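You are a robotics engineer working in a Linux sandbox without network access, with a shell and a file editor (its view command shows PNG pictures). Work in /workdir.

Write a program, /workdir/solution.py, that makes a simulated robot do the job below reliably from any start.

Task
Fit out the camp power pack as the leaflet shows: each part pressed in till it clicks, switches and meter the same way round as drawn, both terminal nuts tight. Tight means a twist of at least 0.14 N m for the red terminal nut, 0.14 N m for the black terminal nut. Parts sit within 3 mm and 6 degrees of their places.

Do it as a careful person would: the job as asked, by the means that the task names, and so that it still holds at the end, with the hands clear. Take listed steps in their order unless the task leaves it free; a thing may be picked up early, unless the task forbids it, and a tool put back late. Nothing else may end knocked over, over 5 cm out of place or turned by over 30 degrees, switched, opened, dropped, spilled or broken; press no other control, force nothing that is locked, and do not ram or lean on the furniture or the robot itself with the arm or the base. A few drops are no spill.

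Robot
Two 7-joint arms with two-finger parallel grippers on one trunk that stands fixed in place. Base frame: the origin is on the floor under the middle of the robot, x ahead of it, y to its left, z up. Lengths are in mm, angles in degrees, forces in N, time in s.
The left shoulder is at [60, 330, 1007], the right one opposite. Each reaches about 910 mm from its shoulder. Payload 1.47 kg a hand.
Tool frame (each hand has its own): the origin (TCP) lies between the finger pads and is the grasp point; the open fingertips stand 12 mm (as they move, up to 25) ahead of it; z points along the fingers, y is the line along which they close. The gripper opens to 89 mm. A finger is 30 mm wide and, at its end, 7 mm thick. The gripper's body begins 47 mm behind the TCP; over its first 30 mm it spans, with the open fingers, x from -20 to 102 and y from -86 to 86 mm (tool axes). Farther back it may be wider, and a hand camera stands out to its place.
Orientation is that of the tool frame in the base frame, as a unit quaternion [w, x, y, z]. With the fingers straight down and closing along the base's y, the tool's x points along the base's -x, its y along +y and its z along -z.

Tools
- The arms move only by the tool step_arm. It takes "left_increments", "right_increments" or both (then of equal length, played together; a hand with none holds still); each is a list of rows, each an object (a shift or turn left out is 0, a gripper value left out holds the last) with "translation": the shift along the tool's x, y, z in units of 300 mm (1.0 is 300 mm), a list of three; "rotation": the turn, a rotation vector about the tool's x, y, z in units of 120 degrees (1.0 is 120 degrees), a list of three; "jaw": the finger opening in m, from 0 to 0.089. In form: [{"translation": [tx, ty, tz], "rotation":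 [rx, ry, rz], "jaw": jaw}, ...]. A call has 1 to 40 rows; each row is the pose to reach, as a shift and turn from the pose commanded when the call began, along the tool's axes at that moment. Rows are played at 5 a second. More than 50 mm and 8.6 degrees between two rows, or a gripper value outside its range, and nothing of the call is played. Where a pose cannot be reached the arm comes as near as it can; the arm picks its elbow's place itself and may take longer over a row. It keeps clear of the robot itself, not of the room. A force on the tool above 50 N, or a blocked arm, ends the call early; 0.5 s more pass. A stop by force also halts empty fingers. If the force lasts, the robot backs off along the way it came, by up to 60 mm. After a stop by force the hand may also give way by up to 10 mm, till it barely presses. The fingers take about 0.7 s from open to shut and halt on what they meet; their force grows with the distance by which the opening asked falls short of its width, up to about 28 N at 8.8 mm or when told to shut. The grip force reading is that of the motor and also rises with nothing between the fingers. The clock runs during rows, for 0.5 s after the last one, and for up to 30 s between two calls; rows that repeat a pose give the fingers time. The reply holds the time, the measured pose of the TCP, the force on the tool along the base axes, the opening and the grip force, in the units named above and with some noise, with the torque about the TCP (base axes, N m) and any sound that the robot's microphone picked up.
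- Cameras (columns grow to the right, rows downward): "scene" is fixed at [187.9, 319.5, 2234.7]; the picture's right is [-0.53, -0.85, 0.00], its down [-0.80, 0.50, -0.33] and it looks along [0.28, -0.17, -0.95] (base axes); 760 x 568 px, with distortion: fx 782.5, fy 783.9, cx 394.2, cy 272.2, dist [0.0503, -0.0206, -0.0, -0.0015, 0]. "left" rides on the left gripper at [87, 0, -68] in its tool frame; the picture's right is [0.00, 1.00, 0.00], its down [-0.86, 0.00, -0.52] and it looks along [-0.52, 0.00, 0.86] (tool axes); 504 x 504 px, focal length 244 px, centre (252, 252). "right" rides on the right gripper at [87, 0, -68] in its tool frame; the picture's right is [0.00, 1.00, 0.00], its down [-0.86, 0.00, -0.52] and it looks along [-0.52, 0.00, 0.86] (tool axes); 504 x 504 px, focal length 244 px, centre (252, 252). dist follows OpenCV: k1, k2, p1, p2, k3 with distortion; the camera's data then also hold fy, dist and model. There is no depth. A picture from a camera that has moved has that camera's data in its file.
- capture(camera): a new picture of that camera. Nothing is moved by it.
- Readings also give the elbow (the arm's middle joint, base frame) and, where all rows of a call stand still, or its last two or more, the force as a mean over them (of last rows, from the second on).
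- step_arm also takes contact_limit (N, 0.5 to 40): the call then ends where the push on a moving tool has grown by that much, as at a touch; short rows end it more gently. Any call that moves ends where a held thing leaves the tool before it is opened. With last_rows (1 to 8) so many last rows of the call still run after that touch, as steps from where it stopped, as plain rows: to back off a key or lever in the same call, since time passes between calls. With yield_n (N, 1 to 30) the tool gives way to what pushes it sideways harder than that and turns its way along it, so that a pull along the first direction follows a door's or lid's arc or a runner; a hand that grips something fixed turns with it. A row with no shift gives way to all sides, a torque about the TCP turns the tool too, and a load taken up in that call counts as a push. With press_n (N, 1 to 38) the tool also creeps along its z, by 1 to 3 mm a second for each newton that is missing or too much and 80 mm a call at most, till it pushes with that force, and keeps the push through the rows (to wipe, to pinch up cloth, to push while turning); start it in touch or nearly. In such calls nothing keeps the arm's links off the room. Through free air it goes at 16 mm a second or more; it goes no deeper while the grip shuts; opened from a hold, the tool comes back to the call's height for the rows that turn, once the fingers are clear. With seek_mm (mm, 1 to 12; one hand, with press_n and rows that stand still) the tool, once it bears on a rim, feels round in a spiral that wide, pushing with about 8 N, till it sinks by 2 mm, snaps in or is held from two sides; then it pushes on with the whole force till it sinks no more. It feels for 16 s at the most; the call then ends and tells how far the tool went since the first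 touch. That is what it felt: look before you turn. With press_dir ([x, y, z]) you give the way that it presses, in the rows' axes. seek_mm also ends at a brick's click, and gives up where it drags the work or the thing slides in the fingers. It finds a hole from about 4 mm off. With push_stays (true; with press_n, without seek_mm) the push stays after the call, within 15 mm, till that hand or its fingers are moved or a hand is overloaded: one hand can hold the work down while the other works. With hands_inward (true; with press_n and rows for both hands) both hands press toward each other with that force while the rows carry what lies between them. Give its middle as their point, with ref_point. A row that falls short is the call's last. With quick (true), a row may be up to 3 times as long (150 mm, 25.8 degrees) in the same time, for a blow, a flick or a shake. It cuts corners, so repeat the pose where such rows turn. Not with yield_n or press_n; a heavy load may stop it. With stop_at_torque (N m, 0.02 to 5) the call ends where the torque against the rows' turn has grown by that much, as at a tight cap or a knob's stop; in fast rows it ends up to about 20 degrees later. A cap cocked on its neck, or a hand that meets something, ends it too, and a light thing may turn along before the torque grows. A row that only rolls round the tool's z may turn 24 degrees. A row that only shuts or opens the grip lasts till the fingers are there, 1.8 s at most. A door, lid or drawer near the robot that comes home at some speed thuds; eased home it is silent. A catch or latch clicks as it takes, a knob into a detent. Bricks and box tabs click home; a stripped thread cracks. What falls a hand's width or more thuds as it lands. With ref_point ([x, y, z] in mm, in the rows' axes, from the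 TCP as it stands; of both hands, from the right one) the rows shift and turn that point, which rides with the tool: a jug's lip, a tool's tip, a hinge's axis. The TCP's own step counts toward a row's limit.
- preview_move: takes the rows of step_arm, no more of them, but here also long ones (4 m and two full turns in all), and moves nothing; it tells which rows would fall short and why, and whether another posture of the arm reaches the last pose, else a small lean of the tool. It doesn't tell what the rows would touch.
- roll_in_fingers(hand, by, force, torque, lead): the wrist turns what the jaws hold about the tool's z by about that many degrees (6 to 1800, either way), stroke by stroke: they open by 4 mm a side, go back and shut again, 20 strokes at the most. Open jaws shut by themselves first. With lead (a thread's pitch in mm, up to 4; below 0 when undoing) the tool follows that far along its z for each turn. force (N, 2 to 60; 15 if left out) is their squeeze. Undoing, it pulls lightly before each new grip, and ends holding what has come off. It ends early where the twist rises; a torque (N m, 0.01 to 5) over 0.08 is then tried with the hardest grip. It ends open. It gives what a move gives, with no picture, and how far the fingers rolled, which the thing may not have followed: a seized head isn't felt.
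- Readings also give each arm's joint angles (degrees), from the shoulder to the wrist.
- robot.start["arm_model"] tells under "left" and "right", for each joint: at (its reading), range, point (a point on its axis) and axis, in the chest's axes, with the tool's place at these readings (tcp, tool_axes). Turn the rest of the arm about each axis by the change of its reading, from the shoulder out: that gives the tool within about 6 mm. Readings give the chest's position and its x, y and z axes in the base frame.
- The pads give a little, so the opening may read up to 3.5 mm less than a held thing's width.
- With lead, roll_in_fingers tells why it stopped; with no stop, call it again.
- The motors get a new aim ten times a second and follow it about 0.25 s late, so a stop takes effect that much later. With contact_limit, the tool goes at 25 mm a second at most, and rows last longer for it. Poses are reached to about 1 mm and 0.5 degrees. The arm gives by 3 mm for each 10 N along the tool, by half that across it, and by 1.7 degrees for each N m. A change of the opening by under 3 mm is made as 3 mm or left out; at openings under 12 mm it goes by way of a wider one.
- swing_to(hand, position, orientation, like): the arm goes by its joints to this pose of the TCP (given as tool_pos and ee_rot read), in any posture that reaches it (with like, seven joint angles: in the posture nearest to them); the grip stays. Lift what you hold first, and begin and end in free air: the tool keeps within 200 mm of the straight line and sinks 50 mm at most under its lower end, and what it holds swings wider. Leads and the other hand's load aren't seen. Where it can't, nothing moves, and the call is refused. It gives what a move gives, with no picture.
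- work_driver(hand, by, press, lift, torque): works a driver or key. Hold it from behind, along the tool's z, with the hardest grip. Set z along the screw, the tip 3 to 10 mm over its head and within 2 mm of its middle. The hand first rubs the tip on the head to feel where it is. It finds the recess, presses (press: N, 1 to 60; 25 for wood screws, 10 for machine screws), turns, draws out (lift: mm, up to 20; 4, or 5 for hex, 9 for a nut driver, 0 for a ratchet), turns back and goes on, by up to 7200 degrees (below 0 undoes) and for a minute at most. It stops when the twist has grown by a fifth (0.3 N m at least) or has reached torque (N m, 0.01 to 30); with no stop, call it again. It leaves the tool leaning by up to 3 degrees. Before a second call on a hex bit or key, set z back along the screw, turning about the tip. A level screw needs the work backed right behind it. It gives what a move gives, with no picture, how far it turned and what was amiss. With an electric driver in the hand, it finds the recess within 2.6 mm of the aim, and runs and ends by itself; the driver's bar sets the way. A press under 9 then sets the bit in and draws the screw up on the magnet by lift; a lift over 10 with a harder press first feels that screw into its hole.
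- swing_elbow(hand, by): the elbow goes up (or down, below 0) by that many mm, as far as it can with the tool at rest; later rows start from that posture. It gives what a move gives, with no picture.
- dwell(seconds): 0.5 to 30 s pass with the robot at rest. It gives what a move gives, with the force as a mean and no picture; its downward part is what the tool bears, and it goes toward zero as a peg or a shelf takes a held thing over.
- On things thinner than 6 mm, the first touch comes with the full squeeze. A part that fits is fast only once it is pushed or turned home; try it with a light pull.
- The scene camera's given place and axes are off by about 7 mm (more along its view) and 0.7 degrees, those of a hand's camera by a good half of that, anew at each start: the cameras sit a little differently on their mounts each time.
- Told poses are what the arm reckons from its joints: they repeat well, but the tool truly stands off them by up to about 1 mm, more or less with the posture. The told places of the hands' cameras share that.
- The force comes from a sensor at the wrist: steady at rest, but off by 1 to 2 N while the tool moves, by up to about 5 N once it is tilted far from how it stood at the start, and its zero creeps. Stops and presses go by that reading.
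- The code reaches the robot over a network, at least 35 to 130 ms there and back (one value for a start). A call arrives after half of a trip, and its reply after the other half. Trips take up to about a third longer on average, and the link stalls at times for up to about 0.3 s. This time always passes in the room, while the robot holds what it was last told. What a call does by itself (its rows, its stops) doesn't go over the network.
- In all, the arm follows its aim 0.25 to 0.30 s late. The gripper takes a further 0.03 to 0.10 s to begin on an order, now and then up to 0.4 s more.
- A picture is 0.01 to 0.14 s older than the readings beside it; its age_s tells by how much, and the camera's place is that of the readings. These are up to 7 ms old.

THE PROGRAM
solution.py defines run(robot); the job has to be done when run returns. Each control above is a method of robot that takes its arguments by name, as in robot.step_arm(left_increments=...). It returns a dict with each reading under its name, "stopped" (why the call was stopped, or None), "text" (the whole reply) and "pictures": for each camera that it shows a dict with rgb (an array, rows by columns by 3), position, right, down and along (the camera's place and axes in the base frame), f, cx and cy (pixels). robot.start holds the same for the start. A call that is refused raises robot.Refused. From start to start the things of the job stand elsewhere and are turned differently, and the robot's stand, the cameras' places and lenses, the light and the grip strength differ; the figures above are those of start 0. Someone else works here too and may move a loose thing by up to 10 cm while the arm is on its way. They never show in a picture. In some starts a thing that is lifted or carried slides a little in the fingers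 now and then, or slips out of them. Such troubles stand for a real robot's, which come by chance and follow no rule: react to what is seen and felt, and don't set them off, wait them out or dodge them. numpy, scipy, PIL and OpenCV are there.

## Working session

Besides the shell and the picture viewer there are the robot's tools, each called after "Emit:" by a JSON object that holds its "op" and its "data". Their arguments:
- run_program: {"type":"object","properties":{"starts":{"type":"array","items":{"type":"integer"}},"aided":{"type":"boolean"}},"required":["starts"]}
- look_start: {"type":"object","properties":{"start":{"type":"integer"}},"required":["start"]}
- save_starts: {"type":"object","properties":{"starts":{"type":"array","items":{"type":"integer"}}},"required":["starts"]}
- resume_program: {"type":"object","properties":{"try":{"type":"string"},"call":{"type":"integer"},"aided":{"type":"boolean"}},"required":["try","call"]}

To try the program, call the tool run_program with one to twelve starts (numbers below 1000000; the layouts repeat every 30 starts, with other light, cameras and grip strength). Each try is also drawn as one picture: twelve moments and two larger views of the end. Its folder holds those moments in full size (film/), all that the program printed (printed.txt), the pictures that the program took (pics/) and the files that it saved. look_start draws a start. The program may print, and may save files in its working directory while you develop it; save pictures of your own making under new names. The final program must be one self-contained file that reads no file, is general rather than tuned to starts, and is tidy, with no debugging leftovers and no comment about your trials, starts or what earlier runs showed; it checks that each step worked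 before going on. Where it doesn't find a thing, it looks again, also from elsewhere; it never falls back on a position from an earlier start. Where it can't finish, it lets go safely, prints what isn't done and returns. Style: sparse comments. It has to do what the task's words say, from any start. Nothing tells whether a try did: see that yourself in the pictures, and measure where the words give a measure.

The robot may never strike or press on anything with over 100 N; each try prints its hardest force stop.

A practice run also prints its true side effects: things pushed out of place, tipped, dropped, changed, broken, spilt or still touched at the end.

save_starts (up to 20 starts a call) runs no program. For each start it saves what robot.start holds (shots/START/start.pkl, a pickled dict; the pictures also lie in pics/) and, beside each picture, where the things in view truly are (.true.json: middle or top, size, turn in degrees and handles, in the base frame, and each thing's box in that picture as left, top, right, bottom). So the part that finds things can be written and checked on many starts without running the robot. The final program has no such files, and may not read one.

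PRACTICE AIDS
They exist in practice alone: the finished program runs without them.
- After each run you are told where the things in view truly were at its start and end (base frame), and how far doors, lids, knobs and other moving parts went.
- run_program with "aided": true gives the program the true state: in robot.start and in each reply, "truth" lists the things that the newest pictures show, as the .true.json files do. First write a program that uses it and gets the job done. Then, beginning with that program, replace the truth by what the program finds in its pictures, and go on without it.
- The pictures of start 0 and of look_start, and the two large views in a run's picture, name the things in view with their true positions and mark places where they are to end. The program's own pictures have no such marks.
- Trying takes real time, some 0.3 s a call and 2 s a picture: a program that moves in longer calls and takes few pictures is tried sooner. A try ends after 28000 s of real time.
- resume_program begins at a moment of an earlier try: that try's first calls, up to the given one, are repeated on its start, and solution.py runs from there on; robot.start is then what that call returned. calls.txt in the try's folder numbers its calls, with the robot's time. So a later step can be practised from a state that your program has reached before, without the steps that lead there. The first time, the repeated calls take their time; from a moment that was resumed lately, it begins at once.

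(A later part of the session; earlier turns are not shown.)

```bash
cd /workdir; cat src/i_plan.py; cat dev/t_plan.py; cat dev/t_why.py
```

```text
# ---------------------------------------------------------------- planning

STAND_OFF = 75.0
PLAY = (14.0, 7.0)

# The cover, held near one end, serves as a stick to push things out from behind the pack.
STICK = Grasp(pose(tool_axes(180, 46), (70, 0, 14)) @ shift(z=-tip(42)), 42.0, 1.0)


def mouth(kind):
    """Height of a part's origin over the face where it first meets its place."""
    return {NUT: 17.0, COVER: 17.0}.get(kind, 0.0)


class Planner(Mover):
    """Chooses hands, grasps and the way from the table to a place on the pack."""

    def __init__(self, robot):
        super().__init__(robot)
        self.site, self.known, self.stick_hand = None, {}, None

    def aim_at(self, x, y):
        self.site, self.known, self.balked = shift(x, y), {}, {hand: [] for hand in HANDS}

    def remembered(self, key, work):
            self.known[key] = work()

    def rate(self, hand, poses, openings, skip=None, margin=0.0, back=STAND_OFF):
        """Costs of tool poses that are come at along the fingers, and the postures that far back."""
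        arm, poses = self.arms[hand], np.asarray(poses)
        q, cost = np.zeros((len(poses), 7)), np.full(len(poses), np.inf)
        k = np.flatnonzero(np.linalg.norm(poses[:, :3, 3] - 200 * poses[:, :3, 2] - arm.shoulder, axis=1) < 780)
        q[k], cost[k] = arm.solve(poses[k])
        k = np.flatnonzero(np.isfinite(cost))
        if len(k):
            links = arm.links(q[k])
            q[k], strain = arm.solve(poses[k] @ shift(z=-back), q[k])
            openings = np.broadcast_to(openings, len(poses))[k]
            hands = moved(np.array([hand_blocks(round(o, 1), back) for o in openings]), poses[k])
            tips = clearance(hands[:, :4], self.world.obstacles(skip, TABLE - 20), 15 + margin) - margin - 1
            rest = clearance(np.concatenate([hands[:, 4:], links], 1), self.world.obstacles(skip), 30 + margin) - margin - 3
            cost[k] = np.where((tips > 0) & (rest > 0), np.maximum(cost[k], strain) + 2 * np.exp(-np.abs(tips) / 2.5)
                               + 2 * np.exp(-np.abs(rest) / 6), np.inf)
        for T in self.balked[hand]:
            alike = np.einsum("nij,ij->n", poses[:, :3, :3], T[:3, :3]) > 2.9
            cost += 3.0 * (alike & (np.linalg.norm((poses[:, :2, 3] - T[:2, 3]), axis=1) < 70))
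        return q, cost

    def detour(self, hand, poses):
        """A cost for leaving the hand's present pose."""
        return np.array([min(3.0, d / 25 + a / 15) for d, a in (gap(self.tool(hand), T) for T in poses)])

    def seating(self, hand, kind, grasps, widths, short=0.0):
        """Postures, costs and strokes for fitting a part held in each of these ways, each way round."""
        seats = self.world.pack @ self.site @ shift(z=short - kind.sink) @ symmetries(kind)
        poses = np.array([seats @ G for G in grasps]).reshape(-1, 4, 4)
        q, cost = self.rate(hand, poses, np.repeat(widths, len(seats)) + 9, back=kind.sink + mouth(kind) + 15)
        q, cost = q.reshape(len(grasps), -1, 7), cost.reshape(len(grasps), -1)
        strokes = self.strokes(q, cost) if kind is NUT else np.full(cost.shape, np.inf)
        return q, cost + np.where(strokes >= 45, 150 / np.maximum(strokes, 1), np.inf), strokes

    @staticmethod
    def strokes(q, cost):
        """How far the hand can turn clockwise from each way round."""
        free = (cost < cost.min(1, keepdims=True) + 2.0)
        free = free & np.roll(free, 1, 1) & (np.abs(q - np.roll(q, 1, 1)).max(2) < 30)
        return 15 * np.cumprod([np.roll(free, k, 1) for k in range(16)], 0).sum(0)

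    def head_costs(self, hand, kind):
        """The cost of fitting a part with each head grasp."""
        grasps = head_grasps(kind)
        return self.remembered((hand, kind), lambda: [g.cost for g in grasps] + self.seating(
            hand, kind, [g.pose for g in grasps], [g.width for g in grasps])[1].min(1))

    def station(self, grasps, openings):
        """Where a part passes best between hands at these poses in its frame: cost, pose, postures."""
        a, b = (grasps[h][:3, 2] for h in HANDS)
        if not 30 < angle(a, b) < 165:
            return np.inf, None, None
        frame = np.column_stack([unit(np.cross(b - a, -a - b)), unit(b - a), unit(-a - b)]).T
        spots, drop = self.remembered("stations", self.stations)
        turns = [rot(EZ, yaw) @ rot(EY, pitch) @ frame for yaw in (0, 30, -30) for pitch in (0, -20)]
        X = np.array([pose(R, spot) for spot in spots for R in turns])
        cost, q = np.repeat(drop, len(turns)), {}
        for hand in HANDS:
            k = np.flatnonzero(np.isfinite(cost))
            q[hand] = np.zeros((len(X), 7))
            q[hand][k], more = self.rate(hand, X[k] @ grasps[hand], openings[hand], margin=22)
            cost[k] += more
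        for k in np.argsort(cost)[:10]:
            if np.isfinite(cost[k]):
                arms = {h: self.arms[h].links(q[h][k][None]) for h in HANDS}
                if clearance(arms["left"], arms["right"][0])[0] > 40:
                    return cost[k], X[k], {h: q[h][k] for h in HANDS}
        return np.inf, None, None

    def stations(self):
        """Spots for a handover, and a cost for the fall that a part could take from each."""
        spots = np.array(list(itertools.product(range(300, 620, 75), range(-280, 281, 80), (835, 885, 940))), float)
        spots = spots[(self.world.within(spots) > 70) & (clearance(
            np.array([[block(p - 30, p + 30)] for p in spots]), self.world.obstacles()) > 22)]
        over_pack = np.all(np.abs(apply(inv(self.world.pack), spots)[:, :2]) < (190, 130), axis=1)
        cost = (spots[:, 2] - 835) / 120 + 0.6 * over_pack + np.abs(spots[:, 1]) / 600
        order = np.argsort(cost)
        order = np.r_[order[~over_pack[order]][:24], order[over_pack[order]][:8]]
        return spots[order], cost[order]

    def passing(self, giver, kind, grasp, width, stay=False):
        """The best way to hand over a part held at `grasp`: cost, the taker's grasp, pose, postures."""
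        taker = other(giver)
        heads = [g.turned(S) for g in head_grasps(kind) for S in symmetries(kind)]
        cost = np.repeat(self.head_costs(taker, kind), kind.turns or 24)
        reaching = moved(np.array([hand_blocks(round(g.width + 12, 1), 40.0) for g in heads]),
                         np.array([g.pose for g in heads]))
        apart = clearance(reaching, moved(hand_blocks(round(width + 8, 1), 40.0), grasp), 15.0)
        cost = np.where(apart > 0.3, cost + 3 * np.exp(-np.abs(apart) / 3), np.inf)
        if stay:
            X = self.tool(giver) @ inv(grasp)
            poses = np.array([X @ g.pose for g in heads])
            here = cost + self.detour(taker, poses @ shift(z=-STAND_OFF))
            k = np.argmin(here)
            if here[k] < cost.min() + 2.5 and np.isfinite(self.arms[taker].solve(poses[k], self.joints(taker))[1][0]):
                return here[k], heads[k], X, None
        best = (np.inf, None, None, None)
        for k in np.argsort(cost)[:5]:
            if cost[k] + 2 < best[0]:
                more, X, q = self.station({giver: grasp, taker: heads[k].pose},
                                          {giver: width + 8, taker: heads[k].width + 12})
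                if cost[k] + more < best[0]:
                    best = (cost[k] + more, heads[k], X, q)
        return best

    def leads(self, hand, thing, every_way=True):
        """Grasps of a resting part that lead on to its place, each with a function for the cost of the rest."""
        kind = thing.kind
        if self.stick_hand:
            return [(STICK.turned(S), lambda: 1.0) for S in symmetries(kind) if hand == self.stick_hand]
        if thing.pose[2, 2] > 0.9:
            return [(g.turned(S), lambda cost=cost: cost) for g, cost in zip(head_grasps(kind), self.head_costs(hand, kind))
                    for S in symmetries(kind)[:None if every_way else 1] if np.isfinite(cost)]
        if not np.isfinite(self.head_costs(other(hand), kind).min()):
            return []
        return [(g, lambda g=g: g.cost + self.remembered((hand, g), lambda: self.passing(hand, kind, g.pose, g.width)[0]) / 2)
                for g in table_grasps(kind, thing.rest, True)]

    def picks(self, hand, thing, grasps, stay):
        """For each grasp: the cost of taking the thing so, the opening to come with and the posture."""
        poses = np.array([thing.pose @ g.pose for g in grasps])
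        widths = np.array([g.width for g in grasps])
        q, cost = self.rate(hand, np.repeat(poses, 2, 0), (widths[:, None] + PLAY).ravel())
        narrow = cost.reshape(-1, 2).argmin(1)
        k = 2 * np.arange(len(grasps)) + narrow
        eyes = (poses @ shift(z=-STAND_OFF) @ LENS)[:, :3, 3]
        slant = np.degrees(np.arccos(unit(eyes - thing.middle)[:, 2]))
        blind = first_hit(moved(PACK.blocks[:1], self.world.pack), thing.middle, eyes - thing.middle) < 1
        cost = cost[k] + ramp(slant, 35, 70) * 1.5 + 1.5 * blind
        if stay:
            cost = cost + (self.detour(hand, poses @ shift(z=-STAND_OFF)) if hand == stay else 3.0)
        return cost, widths + np.array(PLAY)[narrow], q[k]

    def direct_plan(self, thing, stay=None):
        """The best pick from which a part goes on to its place without being put down."""
        options = []
        for hand in HANDS:
            leads = self.leads(hand, thing)
            if leads:
                costs, openings, q = self.picks(hand, thing, [g for g, _ in leads], stay)
                options += [(Plan(cost, thing, hand, g, opening, posture), then)
                            for cost, (g, then), opening, posture in zip(costs, leads, openings, q) if np.isfinite(cost)]
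        best = Plan(np.inf)
        for plan, then in sorted(options, key=lambda option: option[0].cost + option[0].grasp.cost):
            if plan.cost + plan.grasp.cost + 1.5 * (thing.pose[2, 2] < 0.9) < best.cost:
                plan.cost += then()
                best = min(best, plan, key=by_cost)
        return best

    def any_picks(self, thing, stay=None):
        """For each hand, its best few ways to lift a thing at all."""
        loose = loose_grasps(thing.kind, thing.rest)
        found = {hand: [] for hand in HANDS}
        for grasps in [table_grasps(thing.kind, thing.rest, False)] + [loose[k:k + 500] for k in range(0, len(loose), 500)]:
            best = min([p.cost for plans in found.values() for p in plans], default=np.inf)
            for hand in HANDS if grasps and min(g.cost for g in grasps) + 1.5 < best else ():
                found[hand] += [Plan(cost + g.cost, thing, hand, g, opening, q)
                                for g, cost, opening, q in zip(grasps, *self.picks(hand, thing, grasps, stay)) if cost < np.inf]
        return {hand: sorted(plans, key=by_cost)[:6] for hand, plans in found.items() if plans}

    def far_from(self, hand, spots):
        """A cost for working at spots far from a shoulder, or right under it."""
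        reach = np.linalg.norm((spots - self.arms[hand].shoulder)[:, :2], axis=1)
        return 3 * ramp(reach, 620, 790) + 9 * ramp(reach, 760, 850) + 3 * ramp(reach, 320, 200)

    def free_spots(self, thing):
        """Spots on the table with room for a thing, and a cost for each."""
        spots = apply(self.world.pack, square((0, -158, 0), 20, 32.0).reshape(-1, 3)) * (1, 1, 0) + TABLE * EZ
        inside = self.world.within(spots)
        spots, inside = spots[inside > 40], inside[inside > 40]
        room = clearance(np.array([[block(p + (-20, -20, 2), p + (20, 20, 30))] for p in spots]),
                         self.world.obstacles(thing, TABLE - 100), 100.0)
        wanted = 25 + thing.kind.radius * (1.0 if thing.kind is not COVER else 0.6)
        cost = 2 * ramp(room, wanted, 15) + ramp(inside, 90, 40) + np.linalg.norm(spots - thing.middle, axis=1) / 500
        return spots[room > 15], cost[room > 15]

    def berths(self, thing, rest, spots, cost):
        """Resting poses at the cheapest of some spots, turned every way, and their costs."""
        order = np.argsort(cost)[:16]
        poses = np.array([pose(rot(EZ, yaw), spots[k]) @ rest for k in order for yaw in range(0, 360, 30)])
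        blocks = moved(thing.kind.shape.blocks, poses)
        inside = self.world.within(block_corners(blocks[:, 0]).reshape(-1, 3)).reshape(len(poses), -1).min(1)
        free = (inside > 15) & (clearance(blocks, self.world.obstacles(thing, TABLE - 100)) > 14)
        return poses[free], np.repeat(cost[order], 12)[free]

    def shift_plan(self, thing, stay=None, aside=None):
        """The best way to put a thing down elsewhere: where it can be taken on from, or away from a spot."""
        starts, upright = self.any_picks(thing, stay), thing.pose[2, 2] > 0.9
        spots, cost = self.free_spots(thing)
        if not starts or not len(spots):
            return Plan(np.inf)
        onward = {None: []}
        if aside is None:
            cost = cost + 9 * ramp(np.linalg.norm(spots - thing.middle, axis=1), 60, 30) * (not upright)
            for hand in HANDS:
                leads = [(then(), g) for g, then in self.leads(hand, thing, upright and thing.kind.turns) if g.cost < 2.2 or upright]
                onward[hand] = sorted((lead for lead in leads if lead[0] < np.inf), key=lambda lead: lead[0])[:4]
        else:
            cost = cost + 9 * ramp(np.linalg.norm(spots - aside, axis=1), 150, 100)
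        best = Plan(np.inf)
        for (hand, plans), (then, leads) in itertools.product(starts.items(), onward.items()):
            if then and not leads:
                continue
            reach = self.far_from(hand, spots) + (self.far_from(then, spots) if then else self.far_from(other(hand), spots) / 4)
            poses, after = self.berths(thing, thing.kind.rests[thing.rest], spots, cost + reach / 2)
            if not len(poses):
                continue
            if then:
                after = after + np.min([more + self.rate(then, poses @ g.pose, g.width + PLAY[0], thing)[1] for more, g in leads], 0)
            elif aside is None:
                after = after + 14.0
            order = np.argsort(after)[:60]
            for plan in plans:
                if plan.cost + after[order[0]] + 2 < best.cost:
                    total = plan.cost + after[order] + 2 + 0.7 * self.rate(
                        hand, poses[order] @ plan.grasp.pose, plan.grasp.width + PLAY[0], thing)[1]
                    if total.min() < best.cost:
                        best = Plan(total.min(), thing, hand, plan.grasp, plan.opening, plan.q, poses[order[np.argmin(total)]])
        return best

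    def clearing_plan(self, thing):
        """The best way to take away a neighbour that keeps the fingers from a thing."""
        best = Plan(np.inf)
        for near in self.world.loose():
            apart = clearance(thing.blocks()[None], near.blocks())[0]
            if near is not thing and near.kind not in (RACK, BLOCK) and apart < 40:
                self.world.things.remove(near)
                freed = [plans[0].cost for plans in self.any_picks(thing).values()]
                self.world.things.append(near)
                plan = self.shift_plan(near, aside=thing.middle)
                plan.cost += min(freed, default=30.0 + apart) + 4
                best = min(best, plan, key=by_cost)
        return best

    def havens(self, thing):
        """Straight moves that bring a thing to where it can be lifted, each with a cost."""
        world, moves, costs = self.world, [], []
        firm = world.obstacles([t for t in world.loose() if t.kind not in (RACK, BLOCK)], TABLE - 100)
        for turn in range(0, 360, 15):
            steps = np.outer(np.arange(0, 301, 20), world.pack[:3, :3] @ rot(EZ, turn) @ EX)
            blocks = moved(thing.blocks(), [shift(*step) for step in steps])
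            room, company = clearance(blocks, firm), clearance(blocks, world.obstacles(thing, TABLE - 100))
            free = np.cumprod((room > min(room[0], 10) - 1) & (world.within(thing.middle + steps) > 45))
            crowded = np.maximum.accumulate(company < min(company[0], 8) - 1)
            chosen = [k for k in range(2, len(steps), 2) if free[k]]
            moves += list(steps[chosen])
            costs += list(chosen * np.array(0.15) + 5 * crowded[chosen])
        if not moves:
            return []
        sides = heading(thing.pose[:3, 0]) + (np.array([-12, 0, 12]) if thing.kind is COVER else np.arange(0, 180, 30))
        probes = np.array([pose(tool_axes(side + back, lean), (0, 0, 7 + lean / 4)) @ shift(z=-tip(40))
                           for side in sides for back in (0, 180) for lean in (0, 18, 32)])
        spots = np.array([shift(*(thing.middle + move)[:2], TABLE) for move in moves])
        ease = np.min([self.rate(hand, (spots[:, None] @ probes).reshape(-1, 4, 4), 50, thing)[1] for hand in HANDS], 0)
        ease = ease.reshape(len(moves), len(sides), -1).min(2)
        costs = costs + np.minimum(ease, 9).mean(1)
        return [(costs[k], moves[k]) for k in np.argsort(costs) if np.isfinite(ease[k]).sum() >= 2]

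    @staticmethod
    def drag_poses(thing, way):
        """Poses in which the shut fingers bear on a thing's flat top, and their costs."""
        P = np.vstack(thing.bodies())
        top = P[P[:, 2] > P[:, 2].max() - 0.3]
        if len(top) < 4 or np.linalg.svd(top - top.mean(0))[1][1] < 5 * np.sqrt(len(top)):
            return np.zeros((0, 4, 4)), np.zeros(0)
        spot = top.mean(0) + 50 * (thing.kind is COVER) * (way @ thing.pose[:3, 0]) * thing.pose[:3, 0]
        turns = [tool_axes(side, lean) for side in range(0, 360, 30) for lean in (0, 15, 26, 36, 46, -15, -26, -36)]
        poses = np.array([pose(R, spot - lowest(hand_blocks(0.0)[:2], R)) for R in turns])
        return poses, 1.5 * (1 + poses[:, 2, 2])

    @staticmethod
    def push_poses(thing, way, stick):
        """Poses in which a flat side of the shut fingers or of the stick stands behind a thing, and their costs."""
        if stick:
            end = apply(inv(STICK.pose), corners((-95, -21, 0), (-95, 21, 24)))
        else:
            end = corners((-15, -7, tip(0)), (15, 7, tip(0)))
        across, poses, costs = np.cross(EZ, way), [], []
        behind = ((np.vstack(thing.bodies()) - thing.middle) @ way).min() - 9
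        for turn, tilt in itertools.product(range(0, 360, 90), (0, 7, -7, 13, -13, 20, -20) + (30, -30) * (not stick)):
            R = rot(way, tilt) @ tool_axes(heading(way) + turn, -44 * stick)
            P = end @ R.T
            spot = thing.middle + way * (behind - (P @ way).max()) - across * (P @ across).mean()
            poses.append(pose(R, (*spot[:2], TABLE + 2.5 - P[:, 2].min())))
            costs.append((42 - np.ptp(P @ across)) / 7 + (tilt / 16) ** 2 + 5 * stick)
        return np.array(poses), np.array(costs)

    def slide_plan(self, thing):
        """The best way to move a thing that cannot be lifted along the table."""
        best, obstacles = Plan(np.inf), self.world.obstacles(thing, TABLE - 20)
        stick = moved(COVER.shape.blocks, inv(STICK.pose))
        means = ["drag"]
        if thing.kind is not COVER:
            means += ["push"] + ["stick" for t in self.world.loose() if t.kind is COVER]
        for (cost, move), by, hand in itertools.product(self.havens(thing)[:40], means, HANDS):
            if 12 + cost + 5 * (by == "stick") > best.cost:
                continue
            starts, more = self.drag_poses(thing, unit(move)) if by == "drag" else self.push_poses(thing, unit(move), by == "stick")
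            worst = np.zeros(len(starts))
            for share in (0, 1, 0.5, 0.25, 0.75):
                k = np.flatnonzero(12 + cost + more + worst < best.cost)
                if len(k):
                    poses = shift(*(share * move)) @ starts[k]
                    rated = self.rate(hand, poses, STICK.width * (by == "stick"), thing, back=20)[1]
                    if by == "stick":
                        rated[clearance(moved(stick, poses), obstacles) < 5] = np.inf
                    worst[k] = np.maximum(worst[k], rated)
            total = 12 + cost + more + worst
            if len(total) and total.min() < best.cost:
                best = Slide(total.min(), thing, hand, by, starts[np.argmin(total)], move)
        return best

    def plan(self, things, stay=None):
        """The next move that brings one of these parts nearer to its place."""
        best = min((self.direct_plan(t, stay) for t in things), key=by_cost)
        if best.cost > 7.5:
            best = min([best] + [self.shift_plan(t, stay) for t in things], key=by_cost)
        if best.cost > 17:
            best = min([best] + [way(t) for t in things for way in (self.clearing_plan, self.slide_plan)], key=by_cost)
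        return best


def by_cost(plan):
    return plan.cost


class Plan:
    """A pick; with a target, the thing is only to be put down there."""

    def __init__(self, cost, thing=None, hand=None, grasp=None, opening=None, q=None, target=None):
        self.cost, self.thing, self.hand, self.grasp = cost, thing, hand, grasp
        self.opening, self.q, self.target = opening, q, target

    @property
    def pose(self):
        return self.thing.pose @ self.grasp.pose


class Slide:
    """A move of a thing along the table, by a tool that starts at a pose."""

    def __init__(self, cost, thing, hand, means, start, move):
        self.cost, self.thing, self.hand = cost, thing, hand
        self.means, self.start, self.move = means, start, move
from off import *
def world_for(n,m):
    load_world(n,m.world)
if __name__=='__main__':
  for n in map(int,sys.argv[1:]):
    class R: start=start(n)
    m=Planner(R); world_for(n,m); w=m.world; t0=time.time(); out=[]
    for i,(kind,col,x,y) in enumerate(STEPS):
        m.aim_at(x,y); c=[t for t in w.loose() if t.kind is kind and t.colour==col]; txt=''
        for k in range(4):
            p=m.plan(c)
            if isinstance(p,Slide):
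                txt+=f'{p.hand[0]}{p.cost:.0f}-{p.means}{(inv(w.pack)[:3,:3]@p.move)[:2].round()}'; 
                if p.means=='stick':
                    m.stick_hand=p.hand; s=m.plan([t for t in w.things if t.kind is COVER]); m.stick_hand=None; txt+=f'(cover {s.hand} {s.cost:.0f} {getattr(s,"target",0) is not None} tilt {angle((p.start@inv(STICK.pose))[:3,0],EZ):.0f} wide {abs(p.start[:3,1]@unit(p.move))<.5})'
                p.thing.pose=shift(*p.move)@p.thing.pose; p.target=1; continue
            if p.target is None: break
            txt+=f'{p.hand[0]}{p.cost:.0f}'+('' if p.grasp.snug else '~')+('>' if p.thing in c else f'[{p.thing}]'); p.thing.pose=p.target
        if not np.isfinite(p.cost) or p.target is not None: txt+='FAIL(%s)'%(apply(inv(w.pack),c[0].middle)[:2].round()); t=c[0]
        else: t=p.thing; txt+=f'{p.hand[0]}{p.cost:.0f}' if txt or p.cost>6.5 else ''
        if txt: out.append(f'{i}{kind.name[:2]}:'+txt)
        t.pose=w.pack@shift(x,y,-kind.sink); t.fitted=True
    print(n,f'{time.time()-t0:.0f}s',' '.join(out),flush=True)
from t_plan import *
def draw(w,t,size=300,half=200,extra=None):
    im=np.full((size,size,3),200,np.uint8); c=t.middle; k=size/2/half
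    def px(P): return np.int32(np.round(np.c_[-(P[:,1]-c[1])*k+size/2,-(P[:,0]-c[0])*k+size/2]*16))
    B=[(b,(90,90,90)) for b in w.obstacles()[3:]]+[(b,(255,0,0)) for b in t.blocks()]
    for b,col in B: cv2.fillConvexPoly(im,cv2.convexHull(px(block_corners(b))),col,cv2.LINE_AA,4)
    if extra is not None:
        for b in extra: cv2.polylines(im,[cv2.convexHull(px(block_corners(b)))],True,(0,0,255),1,cv2.LINE_AA,4)
    return im
def upto(a):
    n,i=map(int,a.split(':'))
    class R: start=start(n)
    m=Planner(R); world_for(n,m); w=m.world
    for j,(kind,col,x,y) in enumerate(STEPS[:i+1]):
        m.aim_at(x,y); c=[t for t in w.loose() if t.kind is kind and t.colour==col]
        t=m.plan(c).thing if len(c)>1 else c[0]; t=t or c[0]
        if j<i: t.pose=w.pack@shift(x,y,-kind.sink); t.fitted=True
    return m,w,t
if __name__=='__main__':
  ims=[]
  for a in sys.argv[1:]:
    m,w,t=upto(a); kind=t.kind
    print(a,t,t.middle.round(),'pack',w.pack[:2,3].round(),'yaw',round(heading(t.pose[:3,2 if t.pose[2,2]<.9 else 0])),[(h,round(np.linalg.norm((t.middle-m.arms[h].shoulder)[:2]))) for h in HANDS])
    G=table_grasps(kind,t.rest,False)+loose_grasps(kind,t.rest); P=np.array([t.pose@g.pose for g in G]); best=(-99,None)
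    for h in HANDS:
        q,s=m.arms[h].solve(P); k=np.flatnonzero(np.isfinite(s))
        if not len(k): print('  ',h,'no ik'); continue
        H=moved(np.array([hand_blocks(round(G[i].width+7,1),75.) for i in k]),P[k])
        free=np.minimum(clearance(H[:,:4],w.obstacles(None,TABLE-20))-1,clearance(H[:,4:],w.obstacles())-3); j=np.argmax(free)
        per=[round(float(clearance(b[None,None],w.obstacles()[1:])[0])) for b in H[j]]
        back=m.arms[h].solve(P[k[j]]@shift(z=-75),q[k[j]])[1]
        print('  ',h,len(G),'ik',len(k),'best',free[j].round(1),'z',P[k[j]][:3,2].round(2),'x',P[k[j]][:3,0].round(2),per,'q4',q[k[j],3].round(),back,'links',clearance(m.arms[h].links(q[k[j]][None]),w.obstacles()))
        if free[j]>best[0]: best=(free[j],H[j])
    ims.append(draw(w,t,extra=best[1]))
  sheet(ims,4,'/tmp/a.png')
```

```bash
cd /workdir; cat src/d_arm.py src/g_world.py src/h_move.py
```

```text
# ---------------------------------------------------------------- the arms

LENS = pose(np.column_stack([EY, (-0.857, 0, -0.515), (-0.515, 0, 0.857)]), (87, 0, -68))
WIDE_OPEN = 88.0
JOINT_STIFFNESS = np.array([1500.0, 1500, 1000, 1000, 1000, 800, 800])


def other(hand):
    return HANDS[hand == "left"]


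def tip(opening):
    """How far the fingertips stand ahead of the TCP."""
    return 12.0 + 55.0 * (np.sqrt(1 - ((opening / 2 - 8.2) / 55.0) ** 2) - 0.752)


@functools.lru_cache(maxsize=256)
def hand_blocks(opening, sweep=0.0):
    """The hand in its tool frame, drawn out backward by `sweep`; the pads and their backs come first."""
    h, t = opening / 2, tip(opening)
    finger = [((-15, h, t - 37), (15, h + 7, t)), ((-9, h + 7, t - 37), (9, h + 13.5, t - 9)),
              ((-14, h, t - 72), (14, h + 20, t - 37)), ((-8, h + 20, t - 100), (8, h + 34, t - 45)),
              ((-7, h + 34, t - 100), (7, min(h + 53, 87), t - 57))]
    body = [((-21, -53, -70), (29, 53, -47)), ((-28, -53, -95), (32, 53, -70)), ((-38, -54, -175), (38, 54, -95)),
            ((-55, -17, -119), (-25, 17, -81)), ((72, -18, -99), (111, 18, -63)), ((36, -8, -127), (85, 8, -86)),
            ((-42, -42, -290), (42, 42, -175))]
    flip = np.array([1, -1, 1])
    out = np.array([block(lo * f, hi * f) for lo, hi in np.array(finger) for f in (1, flip)] + [block(*b) for b in body])
    out[:, 3:, 2] += (-sweep / 2, sweep / 2)
    return out


def beams(a, b, radius):
    """Blocks round the lines from points a to points b."""
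    x = unit(b - a)
    y = unit(np.cross(x, (0.02, 0.03, 1.0)))
    half = np.full(a.shape, float(radius))
    half[:, 0] = np.linalg.norm(b - a, axis=1) / 2 + 0.8 * radius
    return np.stack([x, y, np.cross(x, y), (a + b) / 2, half], 1)


class Arm:
    """Kinematics of one arm, for many postures at once."""

    def __init__(self, model, chest):
        self.points, self.axes = np.array(model["point"]) + chest, unit(model["axis"])
        self.at, self.limits = np.array(model["at"]), np.array(model["range"]).T
        self.tool = pose(np.array(model["tool_axes"]).T, np.array(model["tcp"]) + chest)
        self.cross = np.cross(np.eye(3), self.axes[:, None])
        self.shoulder, self.sign = self.points[0], np.sign(self.axes[0, 2])

    def forward(self, q):
        """Tool poses, and a point on each joint's axis with its direction."""
        turn = np.radians(q - self.at)[..., None, None]
        steps = np.tile(np.eye(4), (len(q), 7, 1, 1))
        steps[..., :3, :3] += np.sin(turn) * self.cross + (1 - np.cos(turn)) * (self.cross @ self.cross)
        steps[..., :3, 3] = self.points - np.einsum("njab,jb->nja", steps[..., :3, :3], self.points)
        for k in range(1, 7):
            steps[:, k] = steps[:, k - 1] @ steps[:, k]
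        points = np.einsum("njab,jb->nja", steps[..., :3, :3], self.points) + steps[..., :3, 3]
        return steps[:, 6] @ self.tool, points, np.einsum("njab,jb->nja", steps[..., :3, :3], self.axes)

    def links(self, q):
        """Blocks round the wrist and the forearm."""
        T, points, _ = self.forward(q)
        wrist = points[:, 5]
        on_axis = T[:, :3, 3] + T[:, :3, 2] * ((wrist - T[:, :3, 3]) * T[:, :3, 2]).sum(1, keepdims=True)
        return np.stack([beams(on_axis, wrist, 46), beams(wrist, points[:, 3], 60)], 1)

    def give(self, q):
        """Shift and turn of the tool for each newton on it, along the base's axes."""
        T, points, axes = (a[0] for a in self.forward(q[None]))
        J = np.c_[np.cross(axes, T[:3, 3] - points) / 1000, axes]
        joints = J.T @ (J[:, :3] / JOINT_STIFFNESS[:, None])
        wrist = T[:3, :3] @ np.diag([0.15, 0.15, 0.3]) @ T[:3, :3].T
        return np.vstack([joints[:3] * 1000 + wrist, np.degrees(joints[3:])])

    def seed(self, T):
        to = T[:, :3, 3] - 247 * T[:, :3, 2] - self.shoulder
        q = np.tile([0.0, 10, 0, 95, 0, 70, 0], (len(T), 1))
        q[:, 0] = self.sign * np.degrees(np.arctan2(to[:, 1], to[:, 0]))
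        now, _, axes = self.forward(q)
        rest = Rotation.from_matrix(T[:, :3, :3] @ now[:, :3, :3].transpose(0, 2, 1)).as_quat()
        q[:, 6] = wrap(2 * np.degrees(np.arctan2((rest[:, :3] * axes[:, 6]).sum(1), rest[:, 3])))
        return q

    def solve(self, T, seed=None):
        """Postures for tool poses, and the strain of each (infinite where out of reach)."""
        T = np.asarray(T).reshape(-1, 4, 4)
        if not len(T):
            return np.zeros((0, 7)), np.zeros(0)
        q = self.seed(T) if seed is None else np.array(np.broadcast_to(seed, (len(T), 7)), float)
        for k in range(24):
            now, points, axes = self.forward(q)
            miss = np.c_[(T[:, :3, 3] - now[:, :3, 3]) / 300,
                         Rotation.from_matrix(T[:, :3, :3] @ now[:, :3, :3].transpose(0, 2, 1)).as_rotvec()]
            J = np.concatenate([np.cross(axes, now[:, None, :3, 3] - points) / 300, axes], 2)
            ease = -np.radians(q) * (0, 0, 0.5, 0, 0.2, 0, 0) * (k < 16 and seed is None)
            square = J.transpose(0, 2, 1) @ J + 0.002 * np.eye(6)
            step = ease + (J @ np.linalg.solve(square, (miss - (ease[:, None] @ J)[:, 0])[..., None]))[..., 0]
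            q += np.degrees(step) * np.minimum(1, 0.4 / (np.abs(step).max(1, keepdims=True) + 1e-9))
            q[:, 3] = np.maximum(q[:, 3], 27)
            if seed is None:
                q[:, 6] = wrap(q[:, 6])
        spare = np.minimum(q - self.limits[0], self.limits[1] - q).min(1)
        strain = (np.maximum(0, 25 - spare) / 12 + np.maximum(0, 62 - q[:, 3]) / 12
                  + np.maximum(0, 25 - q[:, 5]) / 15 + np.abs(q[:, 4]) / 90 + np.abs(q[:, 6]) / 400)
        reached = (np.linalg.norm(miss, axis=1) < 0.003) & (spare > 5) & (q[:, 3] > 32) & (np.abs(q[:, 0]) < 125)
        return q, np.where(reached, strain, np.inf)


class Body:
    """The robot and its latest readings."""

    def __init__(self, robot):
        self.robot, self.now = robot, dict(robot.start)
        chest = np.array(robot.start["chest position"])
        self.arms = {h: Arm(robot.start["arm_model"][h], chest) for h in HANDS}
        self.cameras = {h: Camera() for h in HANDS}
        self.clicked = False

    def call(self, name, **arguments):
        reply = getattr(self.robot, name)(**arguments)
        self.now.update(reply)
        self.clicked |= bool(re.search(r"heard:.*(snap|click)", reply.get("text", "")))
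        return reply

    def tool(self, hand):
        w, x, y, z = self.now[hand + "_ee_rot"]
        return pose(Rotation.from_quat([x, y, z, w]).as_matrix(), self.now[hand + "_tool_pos"])

    def joints(self, hand):
        return np.array(self.now[hand + "_joint angles"], float)

    def opening(self, hand):
        return float(self.now[hand + "_opening"])

    def force(self, hand):
        return np.array(self.now[hand + "_ft_force"], float)

    def blocks(self, hand):
        return np.concatenate([moved(hand_blocks(self.opening(hand)), self.tool(hand)),
                               self.arms[hand].links(self.joints(hand)[None])[0]])

    def play(self, hand, poses, jaw=None, hold=0, **options):
        """Takes the tool through poses, one a row, counted from where it is now."""
        back = inv(self.tool(hand))
        grip = {} if jaw is None else {"jaw": float(np.clip(jaw, 0, WIDE_OPEN)) / 1000}
        rows = [dict(translation=((back @ T)[:3, 3] / 300).tolist(),
                     rotation=(turn_of((back @ T)[:3, :3]) / 120).tolist(), **grip) for T in poses]
        return self.call("step_arm", **{hand + "_increments": rows + rows[-1:] * hold}, **options)

    def line(self, hand, goal, speed=200.0, hold=0, **options):
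        """Moves the tool straight to a pose."""
        start = self.tool(hand)
        distance, turn = gap(start, goal)
        count = int(np.clip(np.ceil(max(distance / speed * 5, turn / 8)), 1, 40 - hold))
        return self.play(hand, [blend(start, goal, k / count) for k in range(1, count + 1)], hold=hold, **options)

    def jaws(self, hand, opening):
        row = {"jaw": float(np.clip(opening, 0, WIDE_OPEN)) / 1000}
        return self.call("step_arm", **{hand + "_increments": [row, row]})

    def swing(self, hand, goal, q):
        x, y, z, w = Rotation.from_matrix(goal[:3, :3]).as_quat().tolist()
        return self.call("swing_to", hand=hand, position=goal[:3, 3].tolist(), orientation=[w, x, y, z],
                         like=[float(a) for a in q])

    def view(self, hand, reply):
        in_sight = np.concatenate([self.blocks(hand)[:11], self.blocks(other(hand))])
        return View(reply["pictures"][hand], self.cameras[hand], self.tool(hand), in_sight)

    def picture(self, hand):
        self.call("dwell", seconds=0.5)
        return self.view(hand, self.call("capture", camera=hand))


# ---------------------------------------------------------------- what stands where

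class Trouble(Exception):
    """A step did not work out."""


class Lost(Trouble):
    """A part cannot be found."""


class Thing:
    """A loose thing, or a part that has been fitted."""

    def __init__(self, kind, colour, T):
        self.kind, self.colour, self.pose = kind, colour, T
        self.fitted, self.fit, self.share = False, 0.0, 0.0

    def __str__(self):
        return f"{self.colour} {self.kind.name}"

    @property
    def middle(self):
        return apply(self.pose, self.kind.shape.middle)

    @property
    def rest(self):
        return int(np.argmax([rest[2, :3] @ self.pose[2, :3] for rest in self.kind.rests]))

    def blocks(self):
        return moved(self.kind.shape.blocks, self.pose)

    def bodies(self):
        return [apply(self.pose, s.points) for s in self.kind.shape.solids if not s.flat]


class Hold:
    """A thing in a hand: its pose in the tool frame, the opening that holds it, and how it would rest."""

    def __init__(self, thing, T, width, rest):
        self.thing, self.pose, self.width, self.rest = thing, T, width, rest

    def blocks(self):
        return moved(self.thing.kind.shape.blocks, self.pose)


class World:
    """The table, the pack, the leaflet and the things round them, as last seen."""

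    def __init__(self, shoulders):
        self.pack = self.leaflet = self.table = None
        self.things = []
        self.columns = np.array([block((x - 62, y - 62, TABLE), (x + 62, y + 62, z + 50)) for x, y, z in shoulders])

    def loose(self):
        return [t for t in self.things if not t.fitted]

    def within(self, P):
        """How far points lie inside the table's edge."""
        outline = np.float32(self.table[:, :2])
        return np.array([cv2.pointPolygonTest(outline, (float(x), float(y)), True) for x, y, _ in P])

    def fixtures(self):
        """Convex bodies that hide the table."""
        sheet = apply(self.leaflet, corners((-218, -4, -3), (218, 300, 0)))
        under = apply(self.leaflet, corners((-218, 0, 0), (218, 430, 0))) * (1, 1, 0) + TABLE * EZ
        case = apply(self.pack, corners((-162, -102, -PACK_HEIGHT), (162, 102, 0)))
        return ([np.vstack([sheet, under]), case] + list(block_corners(moved(PACK.blocks[1:], self.pack)))
                + [body for t in self.things if t.fitted for body in t.bodies()])

    def obstacles(self, skip=None, floor=TABLE):
        """Blocks for all that stands in the way, but for a thing or a list of things."""
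        skip = skip if isinstance(skip, list) else [skip]
        if self.pack is None:
            return np.concatenate([[block((-500, -2000, 0), (2000, 2000, 1005))], self.columns])
        out = [[block((-500, -2000, 0), (2000, 2000, floor))], self.columns, moved(PACK.blocks, self.pack)]
        if self.leaflet is None:
            out.append(moved(block((-420, 180, -85), (420, 700, 180))[None], self.pack))
        else:
            out.append(moved(block((-222, -4, -12), (222, 305, 4))[None], self.leaflet))
        return np.concatenate(out + [t.blocks() for t in self.things if t not in skip])


# ---------------------------------------------------------------- getting about

OVER_ALL = TABLE + 42.0


class Mover(Body):
    """Takes the hands from place to place, clear of everything known."""

    def __init__(self, robot):
        super().__init__(robot)
        self.world = World([self.arms[h].shoulder for h in HANDS])
        self.held = dict.fromkeys(HANDS)
        self.hints, self.balked = [], {hand: [] for hand in HANDS}

    def beside(self, hand):
        """The other arm and what it holds."""
        far = other(hand)
        load = [moved(self.held[far].blocks(), self.tool(far))] if self.held[far] else []
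        return np.concatenate([self.blocks(far)] + load)

    def room(self, hand, T, q, obstacles):
        """Clearance of the hand, its load and its arm at poses T with postures q."""
        load = [self.held[hand].blocks()] if self.held[hand] else []
        blocks = np.concatenate([hand_blocks(self.opening(hand))] + load)
        groups = moved(blocks, np.asarray(T).reshape(-1, 4, 4))
        if q is not None:
            groups = np.concatenate([groups, self.arms[hand].links(q)], 1)
        return clearance(groups, obstacles)

    def raised(self, hand, T, q, level):
        """The pose lifted to a height, drawn in where the arm is stretched, and its posture."""
        rise = level - T[2, 3]
        if rise < 2:
            return T, q
        outward = unit((T[:3, 3] - self.arms[hand].shoulder) * (1, 1, 0))
        poses = [shift(*(rise * (EZ - pull * outward))) @ T for pull in (0, 0.25, 0.6, -0.3)]
        postures, strain = self.arms[hand].solve(poses, q)
        best = np.argmin(strain + (0, 0.5, 1, 1))
        return (poses[best], postures[best]) if np.isfinite(strain[best]) else (None, None)

    def route(self, hand, goal, q, margin=20.0):
        """Lowest way to a pose: straight up, a swing of the joints, straight down."""
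        arm, start = self.arms[hand], self.tool(hand)
        coarse, fine = (np.concatenate([self.world.obstacles(floor=z), self.beside(hand)]) for z in (OVER_ALL, TABLE))
        low, high = sorted((start[2, 3], goal[2, 3]))
        for level in np.r_[np.arange(low, high, 45), high + np.array([0, 30, 60, 100, 150, 210, 280])]:
            up, q_up = self.raised(hand, start, self.joints(hand), level)
            over, q_over = self.raised(hand, goal, q, level)
            if up is None or over is None:
                continue
            path = np.linspace(q_up, q_over, 3 + int(np.abs(q_over - q_up).max() / 3))
            T = arm.forward(path)[0]
            astray = np.linalg.norm(T[:, :3, 3] - np.linspace(up[:3, 3], over[:3, 3], len(T)), axis=1).max()
            if astray > 190 or T[:, 2, 3].min() < min(up[2, 3], over[2, 3]) - 45:
                continue
            if self.room(hand, T, path, coarse).min() < margin:
                continue
            legs = [self.room(hand, [blend(a, b, t) for t in np.linspace(0, 1, 9)], None, fine)
                    for a, b in ((start, up), (goal, over))]
            if all(leg.min() > min(leg[0], 4) - 1 for leg in legs):
                return up, over, q_over
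        return None

    def travel(self, hand, goal, q=None):
        if q is None:
            q, strain = (a[0] for a in self.arms[hand].solve(goal))
            if not np.isfinite(strain):
                raise Trouble("out of reach")
        if max(gap(self.tool(hand), goal)) < 1:
            return
        way = self.route(hand, goal, q)
        if way is None:
            self.by_way_of_home(hand, q)
            way = self.route(hand, goal, q)
        if way is None:
            self.balked[hand].append(goal)
            raise Trouble("no free way")
        self.follow(hand, *way)
        if gap(way[1], goal)[0] > 1:
            self.go(hand, goal)

    def follow(self, hand, up, over, q):
        if gap(self.tool(hand), up)[0] > 1:
            self.go(hand, up)
        for share in (1.0, 0.5, 1.0, 0.5, 1.0):
            posture = self.joints(hand) + share * (q - self.joints(hand))
            goal = over if share == 1 else self.arms[hand].forward(posture[None])[0][0]
            try:
                self.check(hand, self.swing(hand, goal, posture), goal)
            except self.robot.Refused:
                continue
            if share == 1:
                return
        self.balked[hand].append(over)
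        raise Trouble("the arm refused the swing")

    def by_way_of_home(self, hand, toward):
        """Goes to a roomy posture halfway, for moves that no single swing makes."""
        arm = self.arms[hand]
        for share, (q2, q4) in itertools.product((0.5, 0.0), ((0, 95), (-20, 115), (-15, 85))):
            middle = self.joints(hand) + share * (toward - self.joints(hand))
            q = np.array([middle[0] + middle[2], q2, 0, q4, 0, 180 - q2 - q4, middle[6]])
            way = self.route(hand, arm.forward(q[None])[0][0], q)
            if way is not None:
                return self.follow(hand, *way)

    def check(self, hand, reply, goal=None):
        """Raises Trouble if the hand has lost its load or has not got to the goal."""
        hold = self.held[hand]
        if hold and self.opening(hand) < hold.width - 4:
            self.held[hand] = None
            self.hints.append(self.tool(hand)[:3, 3])
            raise Trouble(f"the {hold.thing} slipped out of the fingers")
        if goal is not None and (reply["stopped"] or np.any(np.array(gap(self.tool(hand), goal)) > (6, 3))):
            self.balked[hand].append(goal)
            raise Trouble(f"the {hand} arm stopped short ({reply['stopped']})")

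    def go(self, hand, goal, speed=200.0, **options):
        self.check(hand, self.line(hand, goal, speed, **options), goal)

    def park(self, hand):
        arm = self.arms[hand]
        side = np.sign(arm.shoulder[1])
        spot = arm.shoulder * (1, 1, 0) + (190, 280 * side, 1060)
        if np.linalg.norm(self.tool(hand)[:3, 3] - spot) > 20:
            self.travel(hand, pose(tool_axes(56 * side), spot))

    def look(self, hand, target, distance, sides, tilts=(31, 15, 0)):
        """Takes a picture of a spot from the first of these ways that is open."""
        poses = []
        for tilt, side in itertools.product(tilts, sides):
            R = tool_axes(side, tilt)
            poses.append(pose(R, target - R @ (LENS[:3, 3] + distance * LENS[:3, 2])))
        q, strain = self.arms[hand].solve(poses)
        obstacles = np.concatenate([self.world.obstacles(None, OVER_ALL), self.beside(hand)])
        free = self.room(hand, poses, q, obstacles) > 22
        for k in np.argsort(strain + 0.25 * np.arange(len(poses)))[:12]:
            if free[k] and np.isfinite(strain[k]):
                try:
                    self.travel(hand, poses[k], q[k])
                except Trouble:
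                    continue
                return self.picture(hand)
        return None
```

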